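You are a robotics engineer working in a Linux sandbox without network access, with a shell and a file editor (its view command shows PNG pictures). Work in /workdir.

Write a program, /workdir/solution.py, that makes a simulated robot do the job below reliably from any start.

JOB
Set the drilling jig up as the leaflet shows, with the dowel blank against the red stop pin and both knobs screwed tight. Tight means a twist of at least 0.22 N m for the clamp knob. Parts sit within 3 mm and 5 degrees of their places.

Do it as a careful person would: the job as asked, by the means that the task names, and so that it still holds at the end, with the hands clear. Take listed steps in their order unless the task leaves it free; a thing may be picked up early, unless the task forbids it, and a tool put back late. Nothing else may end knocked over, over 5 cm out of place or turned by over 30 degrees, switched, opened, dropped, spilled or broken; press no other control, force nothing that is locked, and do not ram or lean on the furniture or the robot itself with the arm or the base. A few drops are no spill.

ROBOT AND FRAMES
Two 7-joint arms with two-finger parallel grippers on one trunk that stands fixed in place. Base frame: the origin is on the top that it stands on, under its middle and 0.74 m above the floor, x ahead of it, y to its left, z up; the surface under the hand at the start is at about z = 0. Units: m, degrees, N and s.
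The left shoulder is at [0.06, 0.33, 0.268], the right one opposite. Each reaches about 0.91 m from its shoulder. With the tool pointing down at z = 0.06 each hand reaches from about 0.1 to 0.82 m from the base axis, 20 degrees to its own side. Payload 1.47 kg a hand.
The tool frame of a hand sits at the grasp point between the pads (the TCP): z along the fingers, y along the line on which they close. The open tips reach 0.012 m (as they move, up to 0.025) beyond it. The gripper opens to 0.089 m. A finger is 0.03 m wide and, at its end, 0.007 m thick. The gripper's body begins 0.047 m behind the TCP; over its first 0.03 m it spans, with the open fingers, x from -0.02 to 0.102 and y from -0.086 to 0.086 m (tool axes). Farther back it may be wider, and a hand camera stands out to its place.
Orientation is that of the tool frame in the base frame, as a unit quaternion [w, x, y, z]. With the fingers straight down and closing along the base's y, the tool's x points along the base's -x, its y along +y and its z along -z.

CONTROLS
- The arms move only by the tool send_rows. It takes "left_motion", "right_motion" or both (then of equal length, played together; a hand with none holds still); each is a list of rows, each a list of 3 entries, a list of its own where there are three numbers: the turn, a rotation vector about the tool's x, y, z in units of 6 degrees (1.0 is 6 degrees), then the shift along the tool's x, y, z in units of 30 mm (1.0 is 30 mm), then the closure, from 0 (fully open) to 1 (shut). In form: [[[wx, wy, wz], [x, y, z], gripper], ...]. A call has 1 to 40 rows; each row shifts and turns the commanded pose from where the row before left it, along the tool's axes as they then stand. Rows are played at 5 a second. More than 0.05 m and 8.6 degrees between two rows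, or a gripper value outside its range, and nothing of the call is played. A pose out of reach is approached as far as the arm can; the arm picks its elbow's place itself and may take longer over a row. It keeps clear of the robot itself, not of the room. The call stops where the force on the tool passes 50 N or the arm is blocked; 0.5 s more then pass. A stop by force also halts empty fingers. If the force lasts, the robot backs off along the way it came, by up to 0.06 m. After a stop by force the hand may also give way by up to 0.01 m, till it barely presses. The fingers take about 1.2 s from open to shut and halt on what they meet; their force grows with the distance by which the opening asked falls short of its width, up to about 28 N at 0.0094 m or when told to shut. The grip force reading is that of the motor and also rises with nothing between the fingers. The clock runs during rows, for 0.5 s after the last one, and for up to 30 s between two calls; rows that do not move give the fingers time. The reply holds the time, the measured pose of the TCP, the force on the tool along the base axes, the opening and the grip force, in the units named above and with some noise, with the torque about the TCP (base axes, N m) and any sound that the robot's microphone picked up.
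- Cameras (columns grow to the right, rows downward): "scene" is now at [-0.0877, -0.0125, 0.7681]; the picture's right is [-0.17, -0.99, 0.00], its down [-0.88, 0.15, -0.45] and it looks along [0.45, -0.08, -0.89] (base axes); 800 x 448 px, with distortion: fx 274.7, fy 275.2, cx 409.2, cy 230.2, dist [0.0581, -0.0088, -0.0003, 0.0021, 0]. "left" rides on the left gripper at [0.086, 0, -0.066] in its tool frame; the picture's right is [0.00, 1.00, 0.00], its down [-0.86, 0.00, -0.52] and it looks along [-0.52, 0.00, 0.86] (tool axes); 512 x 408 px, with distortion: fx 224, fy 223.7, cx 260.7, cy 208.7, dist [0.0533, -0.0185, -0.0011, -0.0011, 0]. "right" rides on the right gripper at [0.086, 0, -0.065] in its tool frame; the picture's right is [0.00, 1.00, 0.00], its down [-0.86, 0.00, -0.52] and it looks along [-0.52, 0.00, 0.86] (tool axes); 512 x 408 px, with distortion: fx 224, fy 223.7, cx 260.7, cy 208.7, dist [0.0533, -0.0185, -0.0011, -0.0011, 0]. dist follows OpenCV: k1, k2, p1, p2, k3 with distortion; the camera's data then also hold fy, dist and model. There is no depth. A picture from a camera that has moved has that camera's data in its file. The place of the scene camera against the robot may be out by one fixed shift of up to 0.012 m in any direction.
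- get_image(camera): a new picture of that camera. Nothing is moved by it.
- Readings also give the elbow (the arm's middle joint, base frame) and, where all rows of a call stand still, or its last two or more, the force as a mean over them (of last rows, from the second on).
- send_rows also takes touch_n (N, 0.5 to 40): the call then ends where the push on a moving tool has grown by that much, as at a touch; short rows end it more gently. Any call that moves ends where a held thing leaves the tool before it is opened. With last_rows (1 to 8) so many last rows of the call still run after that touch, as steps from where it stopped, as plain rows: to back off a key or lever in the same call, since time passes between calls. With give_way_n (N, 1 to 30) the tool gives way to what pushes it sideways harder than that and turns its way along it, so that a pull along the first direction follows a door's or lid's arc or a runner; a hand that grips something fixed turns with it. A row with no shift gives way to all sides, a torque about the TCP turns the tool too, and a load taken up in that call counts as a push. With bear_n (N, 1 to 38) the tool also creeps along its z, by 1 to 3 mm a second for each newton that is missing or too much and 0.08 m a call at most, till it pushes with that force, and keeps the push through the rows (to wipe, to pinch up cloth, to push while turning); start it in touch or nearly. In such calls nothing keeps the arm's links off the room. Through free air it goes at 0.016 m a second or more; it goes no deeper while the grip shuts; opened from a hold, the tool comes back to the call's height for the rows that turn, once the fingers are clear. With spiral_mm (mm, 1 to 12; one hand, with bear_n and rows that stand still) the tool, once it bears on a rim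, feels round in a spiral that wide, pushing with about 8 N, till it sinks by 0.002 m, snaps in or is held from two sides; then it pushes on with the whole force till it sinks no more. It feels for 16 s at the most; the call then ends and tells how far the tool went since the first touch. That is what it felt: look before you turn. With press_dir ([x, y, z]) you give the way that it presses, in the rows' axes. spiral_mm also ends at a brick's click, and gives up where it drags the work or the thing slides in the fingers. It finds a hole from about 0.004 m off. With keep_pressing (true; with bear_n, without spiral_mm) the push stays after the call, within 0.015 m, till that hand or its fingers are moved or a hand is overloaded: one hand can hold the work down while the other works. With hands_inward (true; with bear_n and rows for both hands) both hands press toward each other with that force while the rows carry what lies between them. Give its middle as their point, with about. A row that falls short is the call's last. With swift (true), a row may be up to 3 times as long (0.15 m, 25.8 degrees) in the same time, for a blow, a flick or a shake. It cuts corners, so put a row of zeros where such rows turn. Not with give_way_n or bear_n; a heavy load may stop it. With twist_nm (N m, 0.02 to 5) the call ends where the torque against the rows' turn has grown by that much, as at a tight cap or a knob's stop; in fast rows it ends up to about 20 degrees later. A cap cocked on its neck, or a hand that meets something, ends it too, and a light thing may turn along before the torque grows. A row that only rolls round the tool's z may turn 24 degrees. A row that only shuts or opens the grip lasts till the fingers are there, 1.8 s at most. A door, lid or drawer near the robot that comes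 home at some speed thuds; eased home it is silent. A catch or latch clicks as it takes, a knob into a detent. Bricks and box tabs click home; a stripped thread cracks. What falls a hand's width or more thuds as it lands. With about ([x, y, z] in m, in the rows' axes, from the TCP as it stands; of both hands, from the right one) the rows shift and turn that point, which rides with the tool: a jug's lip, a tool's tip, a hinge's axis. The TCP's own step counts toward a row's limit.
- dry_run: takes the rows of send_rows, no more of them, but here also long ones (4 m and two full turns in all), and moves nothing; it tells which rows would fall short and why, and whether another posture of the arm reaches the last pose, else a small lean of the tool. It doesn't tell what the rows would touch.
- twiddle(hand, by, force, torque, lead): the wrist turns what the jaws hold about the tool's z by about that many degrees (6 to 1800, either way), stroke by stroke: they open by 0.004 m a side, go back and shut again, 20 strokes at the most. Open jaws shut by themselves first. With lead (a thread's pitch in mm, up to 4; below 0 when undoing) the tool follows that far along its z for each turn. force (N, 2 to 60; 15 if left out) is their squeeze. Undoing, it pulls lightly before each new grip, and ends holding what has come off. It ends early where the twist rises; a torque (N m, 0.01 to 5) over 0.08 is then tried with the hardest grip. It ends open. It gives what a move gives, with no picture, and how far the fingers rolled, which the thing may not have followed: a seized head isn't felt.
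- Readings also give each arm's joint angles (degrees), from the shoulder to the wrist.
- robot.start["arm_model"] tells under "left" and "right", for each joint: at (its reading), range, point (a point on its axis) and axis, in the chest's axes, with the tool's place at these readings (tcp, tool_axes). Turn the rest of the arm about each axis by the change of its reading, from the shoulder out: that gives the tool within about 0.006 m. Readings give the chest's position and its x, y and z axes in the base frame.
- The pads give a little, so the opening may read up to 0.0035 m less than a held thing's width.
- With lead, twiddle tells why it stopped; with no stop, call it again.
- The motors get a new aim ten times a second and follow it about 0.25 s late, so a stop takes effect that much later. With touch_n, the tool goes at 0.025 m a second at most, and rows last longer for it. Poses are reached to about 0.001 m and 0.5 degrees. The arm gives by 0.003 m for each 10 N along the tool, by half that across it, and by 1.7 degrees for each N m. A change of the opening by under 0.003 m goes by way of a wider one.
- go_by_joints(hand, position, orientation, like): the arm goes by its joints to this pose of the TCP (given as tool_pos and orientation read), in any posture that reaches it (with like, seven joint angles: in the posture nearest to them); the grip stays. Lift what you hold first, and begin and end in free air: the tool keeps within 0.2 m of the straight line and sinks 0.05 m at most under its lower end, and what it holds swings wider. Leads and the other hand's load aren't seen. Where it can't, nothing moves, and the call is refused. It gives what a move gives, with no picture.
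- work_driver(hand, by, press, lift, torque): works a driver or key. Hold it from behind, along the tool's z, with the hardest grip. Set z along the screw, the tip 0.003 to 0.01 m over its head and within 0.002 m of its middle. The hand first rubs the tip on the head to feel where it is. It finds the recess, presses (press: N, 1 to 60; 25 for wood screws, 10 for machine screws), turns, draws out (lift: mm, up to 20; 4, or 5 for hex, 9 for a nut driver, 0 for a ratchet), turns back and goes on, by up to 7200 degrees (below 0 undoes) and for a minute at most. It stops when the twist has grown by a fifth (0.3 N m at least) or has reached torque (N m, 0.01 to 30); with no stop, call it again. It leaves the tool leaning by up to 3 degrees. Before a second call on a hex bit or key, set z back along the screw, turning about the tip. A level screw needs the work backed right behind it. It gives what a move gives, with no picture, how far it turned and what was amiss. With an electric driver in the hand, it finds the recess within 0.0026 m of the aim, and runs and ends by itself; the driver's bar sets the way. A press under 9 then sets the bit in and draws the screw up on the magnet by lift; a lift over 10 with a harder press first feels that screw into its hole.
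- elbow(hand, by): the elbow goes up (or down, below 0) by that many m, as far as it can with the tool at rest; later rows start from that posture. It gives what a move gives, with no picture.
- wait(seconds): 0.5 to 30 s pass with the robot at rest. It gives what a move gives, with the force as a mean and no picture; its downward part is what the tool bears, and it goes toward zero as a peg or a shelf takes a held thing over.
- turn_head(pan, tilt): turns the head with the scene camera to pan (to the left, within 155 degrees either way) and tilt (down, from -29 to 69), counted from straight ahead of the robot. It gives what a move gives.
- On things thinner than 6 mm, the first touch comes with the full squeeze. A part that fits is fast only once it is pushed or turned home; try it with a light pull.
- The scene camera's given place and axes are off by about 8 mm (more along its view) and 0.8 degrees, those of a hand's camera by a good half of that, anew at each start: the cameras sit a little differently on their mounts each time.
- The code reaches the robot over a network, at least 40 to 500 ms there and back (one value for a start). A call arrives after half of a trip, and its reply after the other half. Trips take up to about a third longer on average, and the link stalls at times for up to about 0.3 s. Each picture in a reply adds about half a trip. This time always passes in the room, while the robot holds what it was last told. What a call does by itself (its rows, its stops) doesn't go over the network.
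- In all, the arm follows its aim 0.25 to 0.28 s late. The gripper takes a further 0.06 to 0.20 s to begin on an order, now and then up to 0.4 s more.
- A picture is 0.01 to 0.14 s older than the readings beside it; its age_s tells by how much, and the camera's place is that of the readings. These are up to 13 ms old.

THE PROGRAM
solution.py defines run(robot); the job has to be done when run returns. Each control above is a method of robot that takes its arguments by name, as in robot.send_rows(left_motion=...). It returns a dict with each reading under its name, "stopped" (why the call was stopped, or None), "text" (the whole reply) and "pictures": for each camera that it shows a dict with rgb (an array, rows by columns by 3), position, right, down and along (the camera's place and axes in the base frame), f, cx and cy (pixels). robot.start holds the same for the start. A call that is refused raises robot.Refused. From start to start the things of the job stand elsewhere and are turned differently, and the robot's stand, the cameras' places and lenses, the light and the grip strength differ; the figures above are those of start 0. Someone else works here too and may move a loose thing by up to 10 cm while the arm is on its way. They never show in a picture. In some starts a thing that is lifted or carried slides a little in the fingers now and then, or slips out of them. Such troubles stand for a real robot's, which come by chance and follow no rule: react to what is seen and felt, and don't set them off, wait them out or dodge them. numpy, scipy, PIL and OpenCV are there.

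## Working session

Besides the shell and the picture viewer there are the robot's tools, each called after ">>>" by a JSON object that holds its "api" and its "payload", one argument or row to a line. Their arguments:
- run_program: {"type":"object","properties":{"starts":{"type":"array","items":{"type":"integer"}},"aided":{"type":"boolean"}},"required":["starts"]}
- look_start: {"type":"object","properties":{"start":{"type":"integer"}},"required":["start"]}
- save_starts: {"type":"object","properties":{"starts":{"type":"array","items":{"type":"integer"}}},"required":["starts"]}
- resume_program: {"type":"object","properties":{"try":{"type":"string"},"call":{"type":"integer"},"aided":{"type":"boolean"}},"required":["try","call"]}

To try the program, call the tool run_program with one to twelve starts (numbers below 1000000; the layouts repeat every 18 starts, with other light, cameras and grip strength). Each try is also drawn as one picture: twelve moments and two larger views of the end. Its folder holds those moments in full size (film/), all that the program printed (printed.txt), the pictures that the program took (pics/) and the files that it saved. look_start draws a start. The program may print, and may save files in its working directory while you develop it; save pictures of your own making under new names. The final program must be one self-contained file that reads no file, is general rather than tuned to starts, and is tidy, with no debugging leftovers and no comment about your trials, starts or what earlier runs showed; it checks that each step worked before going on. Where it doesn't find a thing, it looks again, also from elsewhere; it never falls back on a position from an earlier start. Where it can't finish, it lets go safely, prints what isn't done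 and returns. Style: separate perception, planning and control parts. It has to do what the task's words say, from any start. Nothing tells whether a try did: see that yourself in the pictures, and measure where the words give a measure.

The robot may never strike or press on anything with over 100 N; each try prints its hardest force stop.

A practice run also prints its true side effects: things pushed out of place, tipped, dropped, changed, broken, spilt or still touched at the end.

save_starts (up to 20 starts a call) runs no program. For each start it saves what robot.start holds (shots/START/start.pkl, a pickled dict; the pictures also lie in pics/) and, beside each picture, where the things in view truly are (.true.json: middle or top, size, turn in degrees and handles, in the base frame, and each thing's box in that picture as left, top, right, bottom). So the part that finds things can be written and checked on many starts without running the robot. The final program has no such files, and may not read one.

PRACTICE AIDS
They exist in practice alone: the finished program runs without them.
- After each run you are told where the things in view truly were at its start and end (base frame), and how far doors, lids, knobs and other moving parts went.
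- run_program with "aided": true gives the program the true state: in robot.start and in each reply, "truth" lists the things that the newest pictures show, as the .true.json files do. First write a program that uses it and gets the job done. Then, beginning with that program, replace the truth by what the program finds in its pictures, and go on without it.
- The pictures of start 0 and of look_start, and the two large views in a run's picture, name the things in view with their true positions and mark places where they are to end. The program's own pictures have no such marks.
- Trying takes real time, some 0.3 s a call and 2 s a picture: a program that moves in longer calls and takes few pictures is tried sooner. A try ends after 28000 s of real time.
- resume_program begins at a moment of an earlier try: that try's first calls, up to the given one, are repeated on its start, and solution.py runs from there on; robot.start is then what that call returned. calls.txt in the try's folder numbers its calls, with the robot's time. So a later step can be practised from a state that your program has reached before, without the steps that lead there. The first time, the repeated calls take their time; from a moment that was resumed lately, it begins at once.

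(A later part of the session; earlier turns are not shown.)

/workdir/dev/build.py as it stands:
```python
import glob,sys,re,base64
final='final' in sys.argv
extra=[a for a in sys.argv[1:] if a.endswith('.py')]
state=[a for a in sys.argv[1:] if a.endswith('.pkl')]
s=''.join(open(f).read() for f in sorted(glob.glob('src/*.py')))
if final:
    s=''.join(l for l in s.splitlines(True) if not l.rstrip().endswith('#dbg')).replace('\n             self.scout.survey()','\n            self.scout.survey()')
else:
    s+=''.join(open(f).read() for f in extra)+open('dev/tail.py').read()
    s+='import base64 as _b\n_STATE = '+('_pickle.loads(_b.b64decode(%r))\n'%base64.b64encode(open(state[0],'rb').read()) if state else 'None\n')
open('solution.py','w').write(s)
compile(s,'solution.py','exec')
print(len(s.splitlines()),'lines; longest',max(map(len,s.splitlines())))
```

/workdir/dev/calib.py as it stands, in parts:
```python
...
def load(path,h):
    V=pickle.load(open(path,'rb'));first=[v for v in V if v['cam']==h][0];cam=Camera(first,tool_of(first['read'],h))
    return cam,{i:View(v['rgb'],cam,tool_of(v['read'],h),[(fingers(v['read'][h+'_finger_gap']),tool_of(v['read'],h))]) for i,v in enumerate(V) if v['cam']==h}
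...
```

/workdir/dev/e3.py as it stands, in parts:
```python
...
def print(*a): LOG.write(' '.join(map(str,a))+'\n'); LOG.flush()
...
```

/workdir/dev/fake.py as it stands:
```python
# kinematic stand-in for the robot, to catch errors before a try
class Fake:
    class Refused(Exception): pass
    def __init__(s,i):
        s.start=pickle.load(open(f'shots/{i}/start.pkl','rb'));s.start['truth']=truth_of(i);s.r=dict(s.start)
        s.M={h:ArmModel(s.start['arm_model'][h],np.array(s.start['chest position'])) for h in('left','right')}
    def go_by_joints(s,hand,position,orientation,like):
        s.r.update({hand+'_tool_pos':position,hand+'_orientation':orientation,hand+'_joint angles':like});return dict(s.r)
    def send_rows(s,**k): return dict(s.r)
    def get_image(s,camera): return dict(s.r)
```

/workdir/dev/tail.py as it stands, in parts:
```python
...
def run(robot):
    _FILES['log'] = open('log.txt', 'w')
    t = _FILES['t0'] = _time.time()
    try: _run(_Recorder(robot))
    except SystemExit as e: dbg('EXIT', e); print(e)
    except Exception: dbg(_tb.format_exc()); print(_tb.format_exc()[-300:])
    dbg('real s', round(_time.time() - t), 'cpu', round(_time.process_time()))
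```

```bash
cd /workdir && cp -r src src_bak7 && grep -nE '^.{121,}$' src/*.py | grep -v '#dbg$' | cut -c1-60 | wc -l; grep -nE '^.{121,}$' src/*.py | grep -v '#dbg$' | awk -F: '{print $1":"$2}' | tr '\n' ' '; cat dev/sub.py dev/env.py; cat tmp/chaos.py; which pyflakes flake8 pycodestyle pylint ruff black; ls runs | tail -12; nproc
```

```text
16
src/c_parts.py:241 src/c_parts.py:252 src/e_fit.py:80 src/f_find.py:76 src/f_find.py:104 src/f_find.py:161 src/f_find.py:182 src/f_find.py:290 src/g_kin.py:114 src/h_plan.py:175 src/h_plan.py:193 src/h_plan.py:338 src/j_crew.py:39 src/k_job.py:107 src/k_job.py:149 src/k_job.py:412 def sub(p,*pairs):
    p='/workdir/'+p;s=open(p).read()
    for a,b in pairs:
        assert a in s,(p,a)
        s=s.replace(a,b)
    open(p,'w').write(s)
import sys,glob,time,json;sys.path.insert(0,'dev')
from tools import sheet,pickle
for f in sorted(glob.glob('src/*.py')): exec(compile(open(f).read(),f,'exec'))
np.set_printoptions(precision=3,suppress=True,linewidth=170)
def tool_of(r,h):
    q=r[h+'_orientation'];return pose(r[h+'_tool_pos'],Rotation.from_quat(q[1:]+q[:1]).as_matrix())
def truth_of(i):
    T={}
    for c in ('scene','left','right'):
        for t in json.load(open(f'shots/{i%18}/pics/000_{c}.true.json'))['things']: T[(t['name'],tuple(t['centre']))]=t
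    return list(T.values())
def draw(im,v,shape,frame,col=(0,255,0),blockers=(),scale=1,lo=(0,0)):
    for p in (v.edges(shape,frame,blockers)[1]-lo+0.5)*scale-0.5: cv2.circle(im,tuple((p*16).astype(int)),14,col,-1,cv2.LINE_AA,4)
def overlay(v,shape,frame,h=320,blockers=(),pad=14):
    px=v.pixels(carry(frame,shape.corners))
    lo=np.clip(px.min(0)-pad,0,(500,396)).astype(int);hi=np.maximum(px.max(0)+pad,lo+10).astype(int)
    im=v.rgb[lo[1]:hi[1],lo[0]:hi[0]].astype(np.uint8);scale=h/max(im.shape[:2])
    im=cv2.resize(im,None,fx=scale,fy=scale,interpolation=cv2.INTER_CUBIC);draw(im,v,shape,frame,blockers=blockers,scale=scale,lo=lo)
    return im
def load_calls(path,keep=True):
    out=[]
    with open(path+'/calls.pkl','rb') as f:
        while True:
            try: n,k,r=pickle.load(f)
            except EOFError: break
            if isinstance(r,dict):
                r["pictures"]=(r["pictures"] if keep and len(out) and n!="get_image" else {c:dict(p,rgb=cv2.imdecode(np.frombuffer(p["rgb"],np.uint8),1)) for c,p in r["pictures"].items()})
            out.append((n,k,r))
    return out
def load_views(path):
    C=load_calls(path);rd=dict(C[0][2])
    class Rb: pass
    H={s:Hand(Rb,rd,s) for s in('left','right')};V={'left':[],'right':[]}
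    def mk(s,p,n):
        h=H[s];o=H['left' if s=='right' else 'right']
        v=View(p['rgb'],h.camera,h.tool,[(finger_shape(h.gap),h.tool)],np.vstack([h.arm.column,o.arm.column,h.arm.balls(h.joints,hand_balls(h.gap))[:14],o.arm.balls(o.joints,hand_balls(o.gap))]));v.n=n;v.truth=rd.get('truth');V[s].append(v)
    for s in H: mk(s,rd['pictures'][s],0)
    for i,(n,k,r) in enumerate(C[1:],1):
        if isinstance(r,dict):
            rd.update(r)
            if n=='get_image' and k['camera'] in H: mk(k['camera'],r['pictures'][k['camera']],i)
    return H,V,C
def fmt(f):
    r = Rotation.from_matrix(f[:3, :3]).as_euler('ZYX', degrees=True)
    return '[%.1f %.1f %.1f | %.1f %.1f %.1f]' % (*(f[:3, 3] * 1000), *r)
def dbg(*a): print(*a)
def start_views(s):
    out=[]
    M={h:ArmModel(s['arm_model'][h],np.array(s['chest position'])) for h in('left','right')}
    B={h:np.vstack([M[h].column,M[h].balls(np.array(s[h+'_joint angles'])*DEG,hand_balls(0.089))]) for h in M}
    for h in('left','right'):
        T=tool_of(s,h);o='left' if h=='right' else 'right'
        out.append(View(s['pictures'][h]['rgb'],Camera(s['pictures'][h],T),T,[(finger_shape(0.089),T)],np.vstack([B[o],B[h][:20]])))
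    out.append(View(s['pictures']['scene']['rgb'],Camera(s['pictures']['scene'],np.eye(4)),np.eye(4),[],np.vstack(list(B.values()))))
    return out

# ---- development only: forced drops ----
_CH = {}
_WEIGHTS = np.array([1, 1, 2, 2, 1.2, 1, 1, 1, 1, 1, 1.0])
_NDROPS = 4
def _due(hand, phase):
    part = hand.load
    if part is not None and _CH['plan'].get(part) == phase:
        del _CH['plan'][part]
        return True
    return False
def _drop(hand, phase):
    rng, part = _CH['rng'], hand.load
    dbg('XX drop', part.kind.name, phase, fmt(hand.tool @ hand.grip))
    gap = min(hand.width + 0.007, FULL_GAP)
    tilt = rng.uniform(-1, 1) * (5 if part.kind in (DOWEL, BRIDGE) else 20) * DEG * (phase != 'descent' or 0.4)
    side = rng.normal(size=2) * (0.006 if phase == 'carry' else 0.0015)
    rows = [[[0, tilt / 3 / (6 * DEG), 0], [0, 0, 0], hand.closure]] * 3
    rows += [[[0, 0, 0], [side[0] / 0.03, side[1] / 0.03, -0.03], 1 - gap / FULL_GAP]] * 3 + [[[0, 0, 0], [0, 0, 0], 1 - gap / FULL_GAP]] * 2
    hand.readings.update(hand.robot.send_rows(**{hand.side + '_motion': rows}))
    hand.aim = hand.tool
    hand.rest(4)
    dbg('XX still held')
_glide, _reach, _feel, _lower, _spot, _persist = Hand.glide, Hand.reach, Hand.feel, Fitter.lower, Scout.spot, Job.persist
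def glide(self, target, step=0.02):
    rise = target[2, 3] - self.aim[2, 3]
    if rise > 0.03 and _due(self, 'lift'):
        _glide(self, shifted(self.aim, min(rise, _CH['rng'].uniform(0.025, 0.07)) * UP), step); _drop(self, 'lift')
    _glide(self, target, step)
def swing(self, route, _swing=Hand.swing):
    if _due(self, 'carry'):
        way = [self.joints] + route; k = _CH['rng'].integers(len(route))
        _swing(self, route[:k] + [way[k] + _CH['rng'].uniform(0.1, 0.9) * (way[k + 1] - way[k])]); _drop(self, 'carry')
    _swing(self, route)
def lower(self, goal, entry):
    if _due(self.hand, 'descent'):
        h = self.hand
        z = _CH['rng'].uniform(entry + 0.01, max((h.tool @ h.grip)[2, 3], entry + 0.011))
        h.glide(shifted(goal, (z - goal[2, 3]) * UP) @ inverse(h.grip)); _drop(h, 'descent')
    return _lower(self, goal, entry)
def spot(self, part, views, area):
    t0 = _time.process_time()
    f = _spot(self, part, views, area)
    key = part.kind.name.split()[-1]
    dbg('XX spot cpu %.0f' % (_time.process_time() - t0), f is not None and np.round(f.middle / MM), 'truth', [(np.round(np.array(t['centre']) / MM), np.round(np.array(t['foot_top_z']) / MM), t['yaw']) for t in _CH['truth'].values() if t['name'].endswith(key)])
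    return f
def look(self, hand):
    r = self.robot.get_image(camera=hand.side)
    if 'truth' in r:
        names = {t['name'] for t in r['truth']}
        _CH['truth'] = {k: t for k, t in _CH['truth'].items() if t['name'] not in names}
        _CH['truth'].update({(t['name'], i): t for i, t in enumerate(r['truth'])})
    return hand.view(r['pictures'][hand.side], self.other(hand))
def persist(self, step, done, tries):
    try: _persist(self, step, done, tries)
    except Defeat as e:
        dbg('!! XX DEFEAT', e); print('DEFEAT', e)
        self.crew.free_hands(); raise
def advance(self, part, _advance=Job.advance):
    _advance(self, part)
Hand.glide, Hand.swing, Fitter.lower, Scout.spot, Crew.look, Job.persist = glide, swing, lower, spot, look, persist
def run(robot):
    job = Job(robot)
    rng = _CH['rng'] = np.random.default_rng(int(np.asarray(robot.start['pictures']['scene']['rgb']).sum()))
    parts = job.room.parts
    picks = rng.choice(11, _NDROPS, replace=False, p=_WEIGHTS / _WEIGHTS.sum())
    _CH['plan'] = {} if _STATE is not None else {parts[i]: rng.choice(['lift', 'carry', 'descent'], p=[0.4, 0.3, 0.3]) for i in picks}
    _CH['truth'] = {}
    dbg('XX plan', [(parts.index(p), str(ph)) for p, ph in _CH['plan'].items()])
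    job.run()
020_start312
020_start313
021_start414
021_start418
021_start419
021_start420
021_start421
021_start422
021_start424
021_start426
021_start427
021_start428
2which: no pyflakes in (/usr/local/sbin:/usr/local/bin:/usr/sbin:/usr/bin:/sbin:/bin)
which: no flake8 in (/usr/local/sbin:/usr/local/bin:/usr/sbin:/usr/bin:/sbin:/bin)
which: no pycodestyle in (/usr/local/sbin:/usr/local/bin:/usr/sbin:/usr/bin:/sbin:/bin)
which: no pylint in (/usr/local/sbin:/usr/local/bin:/usr/sbin:/usr/bin:/sbin:/bin)
which: no ruff in (/usr/local/sbin:/usr/local/bin:/usr/sbin:/usr/bin:/sbin:/bin)
which: no black in (/usr/local/sbin:/usr/local/bin:/usr/sbin:/usr/bin:/sbin:/bin)
```

```bash
cd /workdir && for d in runs/021_*; do echo $d; grep -E "^   (base|leaflets|wall)" $d/log.txt | cut -c1-150; done | head -70; cat tmp/t5.py | head -40; cat tmp/r1.py
```

```text
runs/021_start414
   base [340.4 -76.6 0.0 | -90.0 0.0 0.0] 0.72
   leaflets ['[530.9 578.5  0.78', '[517.4 -82.0  0.63', '[249.7 -574.2 0.09', '[309.8 -1000. 0.00']
   wall [-528.]
   wall [-524. -528. -526. -520. -528.]
   leaflets ['[525.2 582.8  0.85', '[513.4 -83.5  0.80']
runs/021_start418
   base [336.0 -30.7 0.0 | -90.0 0.0 0.0] 0.7
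   leaflets ['[536.6 628.5  0.82', '[532.6 -33.7  0.60']
   wall [-482.]
   wall [-476. -480. -474. -476. -478.]
   leaflets ['[528.1 634.0  0.77', '[521.1 -24.5  0.70', '[250.5 940.7  0.01']
runs/021_start419
   base [335.2 -132.9 0.0 | -90.3 0.0 0.0] 0.68
   leaflets ['[523.9 523.3  0.69', '[523.9 -139.4 0.65', '[695.0 948.9  0.07', '[266.2 -640.8 0.05']
   wall [-586.]
   wall [-578. -582. -574. -576. -578.]
   leaflets ['[525.5 531.4  0.87', '[524.0 -132.9 0.77', '[251.2 837.7  0.00']
runs/021_start420
   base [338.0 -27.1 0.0 | -90.5 0.0 0.0] 0.66
   leaflets ['[524.4 -28.2  0.62', '[546.9 640.7  0.60', '[284.1 -584.2 0.10', '[502.1 -1000. 0.00']
   wall [-484.]
   wall [-476. -478. -474. -476. -478.]
   leaflets ['[524.2 -32.7  0.81', '[524.3 632.7  0.68', '[255.2 953.5  0.00']
runs/021_start421
   base [327.2 -128.3 0.0 | -90.0 0.0 0.0] 0.67
   leaflets ['[528.0 -129.8 0.59', '[532.8 547.6  0.58']
   wall [-576.]
   wall [-576. -580. -574. -576. -578.]
   leaflets ['[525.8 531.7  0.85', '[522.3 -133.1 0.79', '[695.3 -973.9 0.04', '[256.1 829.5  0.02']
runs/021_start422
   base [337.2 -128.1 0.0 | -90.2 0.0 0.0] 0.78
   leaflets ['[535.8 524.5  0.69', '[526.6 -134.2 0.59']
   wall [-578.]
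   wall [-578. -578. -574. -568. -578.]
   leaflets ['[524.9 531.3  0.81', '[524.0 -133.0 0.80']
runs/021_start424
   base [329.8 -31.1 0.0 | -90.4 0.0 0.0] 0.71
   leaflets ['[514.5 637.7  0.73', '[516.0 -37.2  0.68']
   wall [-484.]
   wall [-478. -476. -474. -476. -478.]
   leaflets ['[524.5 632.8  0.83', '[524.3 -32.8  0.79', '[250.3 932.4  0.01']
runs/021_start426
   base [281.3 -32.1 0.0 | -89.9 0.0 0.0] 0.75
   leaflets ['[473.0 630.4  0.74', '[472.2 -35.2  0.65', '[677.2 1003.1 0.17']
   wall [-480.]
   wall [-476. -478. -472. -476. -478. -476.]
   leaflets ['[476.5 632.1  0.83', '[471.5 -32.9  0.81', '[679.4 -465.2 0.20']
runs/021_start427
   base [227.9 -328.4 0.0 | -90.2 0.0 0.0] 0.68
   leaflets ['[432.2 349.0  0.53', '[406.2 -338.1 0.53', '[628.9 755.1  0.20']
   wall [-780.]
   wall [-774. -776. -778.]
   leaflets ['[413.5 -339.9 0.83', '[426.6 331.7  0.77', '[627.1 -790.5 0.25']
runs/021_start428
   base [340.8 -33.0 0.0 | -89.4 0.0 0.0] 0.67
   leaflets ['[528.0 -26.5  0.72', '[542.0 660.5  0.53']
   wall [-472.]
   wall [-476. -480. -472. -470. -478.]
   leaflets ['[524.2 632.0  0.82', '[520.0 -28.4  0.81', '[253.9 927.9  0.03']
exec(open('dev/env.py').read());exec(open('dev/fake.py').read())
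_d=dbg;dbg=lambda*a:None
KN={'grooved backer':BACKER,'tail cradle':CRADLE,'stop pin':PIN,'dowel blank':DOWEL,'guide bridge':BRIDGE,'drill bushing':BUSHING,'thick washer':WASHER,'clamp knob':KNOB}
def make(s):
    job=Job(Fake(s));room=job.room;V=start_views(job.crew.robot.start)
    b=find_base(V);room.base=upright(round((b[0,3]-0.035)/0.05)*0.05+0.035,round((b[1,3]+0.03)/0.05)*0.05-0.03,0,-90*DEG)
    room.leaflets=find_leaflets(V);room.wall=find_wall([V[1]],room.base,room.fixtures());room.doubt=0
    for t in truth_of(s):
        f=upright(*t['centre'][:2],t['foot_top_z'][0],t['yaw']*DEG)
        if t['name'] in KN:
            P=[p for p in room.parts if p.kind is KN[t['name']] and p.frame is None]
            if P: P[0].frame=f
        if t['name']=='pin stand': room.holders.append(Part(PIN_STAND,frame=f))
        if t['name']=='single dowel rest': room.holders.append(Part(DOWEL_REST,frame=f))
    return job
def lean(g): return np.arctan2(-g[0,2],-g[2,2])/DEG
if __name__=='__main__':
  for s in map(int,sys.argv[1:]):
    job=make(s);room=job.room;o=[]
    for p in room.parts:
        if p.frame is not None:
            t=time.time();T=job.plan(p,Mover.best)
            o.append('%s:%s'%(p.kind.name.split()[-1][:4],T and '%s%.0f%s%s'%(T.side[0],T.cost,'/%d'%round(lean(T.grip)) if abs(lean(T.grip))>1 else '',('s%.0f'%(T.goal.stroke/DEG) if T.goal.stroke else '') if T.to_seat else 'R'))+('(%.0fs)'%(time.time()-t) if time.time()-t>5 else ''))
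        p.frame=room.seat(p)
    print(s,fmt(room.base)[:13],round(room.wall/MM),*o,flush=True)
exec(open('tmp/seekviews.py').read())
import warnings;warnings.filterwarnings('ignore')
# scores of knobs and washers in the survey pictures and in all pictures at known places
for run in sys.argv[1:]:
    C=load_calls('runs/'+run);ns=sorted(int(f.split('_')[-1][:-4]) for f in glob.glob(f'runs/{run}/state_*.pkl'))
    job,_=load_job(run,ns[0],C=C);room=job.room;V=[]
    for i,(name,k,rep) in enumerate(C[1:ns[0]+1],1):
        if isinstance(rep,dict):
            job.crew.readings.update({a:b for a,b in rep.items() if a!='pictures'})
            if i>3 and name=='get_image' and k['camera']!='scene':
                h=job.crew.hands[k['camera']];V.append(h.view(rep['pictures'][k['camera']],job.crew.other(h)))
    for kind in (WASHER,KNOB):
        B=room.fixtures()+[(p.kind.shape,p.frame) for p in room.parts[:(7 if kind is WASHER else 9)] if p.frame is not None]
        F=find_parts(V,kind,kind.lying(),room.area,B)
        print(run,kind.name,[round(s,2) for f,s in F[:4]],[bool(shows_brass(nearest_views(V,f[None,:3,3],B),f,B)) for f,s in F[:4]] if 'shows_brass' in globals() and kind is KNOB else '',flush=True)
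```

```bash
cd /workdir && grep -l Traceback runs/0*/log.txt; grep -h -A12 Traceback runs/01[5-9]*/log.txt runs/02*/log.txt | grep -E "Error" ; cat dev/fake.py; cat tmp/seekviews.py; grep -E -B6 "tight after" runs/021_start414/log.txt | cut -c1-260
```

```text
runs/007_start12/log.txt
runs/007_start7/log.txt
# kinematic stand-in for the robot, to catch errors before a try
class Fake:
    class Refused(Exception): pass
    def __init__(s,i):
        s.start=pickle.load(open(f'shots/{i}/start.pkl','rb'));s.start['truth']=truth_of(i);s.r=dict(s.start)
        s.M={h:ArmModel(s.start['arm_model'][h],np.array(s.start['chest position'])) for h in('left','right')}
    def go_by_joints(s,hand,position,orientation,like):
        s.r.update({hand+'_tool_pos':position,hand+'_orientation':orientation,hand+'_joint angles':like});return dict(s.r)
    def send_rows(s,**k): return dict(s.r)
    def get_image(s,camera): return dict(s.r)
exec(open('dev/env.py').read())
def load_job(run,n,upto=None,C=None):
    """room as saved at call n, and the views taken from then on"""
    S=pickle.load(open(f'runs/{run}/state_{n}.pkl','rb'));C=C or load_calls('runs/'+run)
    class Rb:
        start=C[0][2]
        class Refused(Exception): pass
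    job=Job(Rb);r=job.room
    r.base,r.wall,r.leaflets,r.doubt=S['base'],S['wall'],S['leaflets'],0.0
    r.holders = [Part(h, frame=S['holders'][k.name]) for k, h in ((PIN, PIN_STAND), (DOWEL, DOWEL_REST)) if k.name in S['holders']]
    for p,st in zip(r.parts,S['parts']): p.frame,p.seated,p.trail,p.tight=st
    for s,h in job.crew.hands.items(): h.camera.mount,h.closure=S['hands'][s]
    nxt=min([int(f.split('_')[-1][:-4]) for f in glob.glob(f'runs/{run}/state_*.pkl') if int(f.split('_')[-1][:-4])>n]+[len(C)])
    V=[];at=None
    for i,(name,k,rep) in enumerate(C[1:(upto or nxt)+1],1):
        if isinstance(rep,dict):
            job.crew.readings.update({a:b for a,b in rep.items() if a!='pictures'})
            if i==n: at=dict(job.crew.readings)
            if i>n and name=='get_image' and k['camera']!='scene':
                h=job.crew.hands[k['camera']];v=h.view(rep['pictures'][k['camera']],job.crew.other(h));v.n=i;v.truth=rep.get('truth');V.append(v)
    job.crew.readings.update(at)
    return job,V
def crop(v,point,half=0.06,size=300):
    c=v.pixels(np.array([point]))[0];r=max(half*224/np.linalg.norm(v.eye[:3,3]-point),10)
    M=np.array([[size/2/r,0,size/2-c[0]*size/2/r],[0,size/2/r,size/2-c[1]*size/2/r]])
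    return cv2.warpAffine(v.rgb.astype(np.uint8),M,(size,size),flags=cv2.INTER_CUBIC),M
def show(rows,path='tmp/v.png'):
    w=max(map(len,rows));z=np.zeros_like(rows[0][0])
    cv2.imwrite(path,np.vstack([np.hstack(r+[z]*(w-len(r))) for r in rows])[...,::-1])
  #359 send_ R t790 [281.8 -33.8 118.0 | 29.9 0.1 -179.6] gap32.9 F[-1.7 1.8 0.6] M[0.02 -0.01 0.01] J[30 -10 23 147 6 42 18] n2 
  #360 send_ R t794 [281.9 -33.1 117.5 | -90.2 0.3 -179.8] gap32.9 F[-1.3 -0.9 1.4] M[0.08 -0.14 -0.04] J[17 -11 36 147 10 42 136] n16 {twist_nm: 0.12} row 16: the torque grew by the amount asked
  #361 send_ R t795 [281.9 -33.1 117.5 | -90.2 0.3 -179.8] gap43.0 F[0.0 0.1 -0.7] M[0.04 -0.04 0.0] J[17 -11 36 147 10 42 136] n2 
  #362 send_ R t798 [281.2 -32.8 117.5 | 30.1 -0.4 -179.8] gap43.0 F[0.9 0.2 0.6] M[0.02 0.03 0.02] J[30 -10 23 147 6 42 18] n8 
  #363 send_ R t799 [281.9 -33.6 117.8 | 30.0 -0.4 -179.8] gap33.0 F[1.1 -3.7 2.3] M[0.0 -0.01 -0.04] J[30 -10 23 147 6 42 19] n2 
  #364 send_ R t807 [282.0 -33.4 117.7 | 9.6 -0.3 180.0] gap33.0 F[-0.3 -0.8 1.2] M[0.05 0.05 -0.17] J[28 -10 26 147 6 42 39] n39 {twist_nm: 0.44} row 15: the torque grew by the amount asked
 tight after 5.67 turns
--
  #463 send_ R t1034 [387.4 -33.7 118.6 | 14.7 -0.1 179.6] gap32.5 F[-0.7 2.8 -0.6] M[-0.01 -0.04 0.04] J[22 4 20 132 -2 44 29] n2 
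  #464 send_ R t1038 [388.3 -33.0 118.1 | -104.1 -0.1 179.5] gap32.5 F[-0.6 1.6 0.2] M[-0.01 0.02 -0.05] J[27 4 15 132 -1 45 147] n16 {twist_nm: 0.12} row 16: the torque grew by the amount asked
  #465 send_ R t1040 [388.3 -32.9 118.2 | -104.0 -0.1 179.5] gap42.6 F[-0.2 0.7 0.0] M[0.02 -0.04 0.03] J[27 4 15 132 -1 45 147] n2 
  #466 send_ R t1042 [388.6 -32.6 118.6 | 15.1 0.4 179.9] gap42.6 F[0.4 -0.3 0.4] M[0.0 -0.01 -0.04] J[22 4 20 131 -2 45 28] n8 
  #467 send_ R t1044 [388.8 -33.3 118.6 | 15.1 0.5 179.9] gap32.7 F[1.1 -2.9 0.0] M[-0.04 0.0 -0.04] J[22 4 20 131 -2 45 28] n2 
  #468 send_ R t1050 [388.7 -33.5 118.6 | -5.6 0.2 180.0] gap32.7 F[0.2 -0.8 -0.6] M[0.19 -0.05 -0.33] J[23 4 19 132 -2 44 49] n39 {twist_nm: 0.44} row 16: the torque grew by the amount asked
 tight after 5.67 turns
```

```bash
cd /workdir && cat > dev/replay.py <<'E'
# replays the replies of recorded runs to a build, and tells where its calls first differ
import sys,pickle,time,importlib.util,numpy as np,cv2
spec=importlib.util.spec_from_file_location('sol',sys.argv[1]);S=importlib.util.module_from_spec(spec);sys.modules['sol']=S;spec.loader.exec_module(S)
class Differs(BaseException): pass
def flat(v):
    if isinstance(v,(list,tuple,np.ndarray)): return [x for u in v for x in flat(u)]
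    return [v]
def unpack(r):
    r['pictures']={c:dict(p,rgb=cv2.imdecode(np.frombuffer(p['rgb'],np.uint8),1)) for c,p in r['pictures'].items()};return r
class Replay:
    class Refused(Exception): pass
    def __init__(s,path):
        s.f=open(path+'/calls.pkl','rb');s.start=unpack(pickle.load(s.f)[2]);s.n=0;s.worst=0
    def __getattr__(s,name):
        def control(**k):
            s.n+=1
            try: n,kk,r=pickle.load(s.f)
            except EOFError: raise Differs(f'extra call {name}')
            if n!=name or set(k)!=set(kk): raise Differs(f'{n} {list(kk)} vs {name} {list(k)}')
            for a in k:
                x,y=flat(k[a]),flat(kk[a])
                if len(x)!=len(y): raise Differs(f'{name} {a} length')
                d=0 if isinstance(x[0],str) else np.abs(np.array(x,float)-np.array(y,float)).max()
                if d>0.02 or (isinstance(x[0],str) and x!=y): raise Differs(f'{name} {a} by {d}')
                s.worst=max(s.worst,d)
            if isinstance(r,str): raise s.Refused(r)
            return unpack(r)
        return control
for p in sys.argv[2:]:
    R=Replay(p);t=time.time()
    try:
        S.run(R)
        try: pickle.load(R.f);print(p,'ENDED EARLY at',R.n)
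        except EOFError: print(p,'same',R.n,'calls, worst',R.worst,'%.0fs'%(time.time()-t),flush=True)
    except Differs as e: print(p,'DIFFERS at',R.n,e,'%.0fs'%(time.time()-t),flush=True)
E
python3 dev/build.py final && cp solution.py tmp/final_0.py && (timeout 550 python3 dev/replay.py tmp/final_0.py runs/021_start414 & timeout 550 python3 dev/replay.py tmp/final_0.py runs/021_start422; wait)
```

```text
2314 lines; longest 132
The jig is set up, and both knobs are tight.
runs/021_start414 same 475 calls, worst 0 190s
the drill bushing has slid in the left hand; trying again
the drill bushing slipped out of the right hand; trying again
The jig is set up, and both knobs are tight.
runs/021_start422 same 563 calls, worst 0 300s
```

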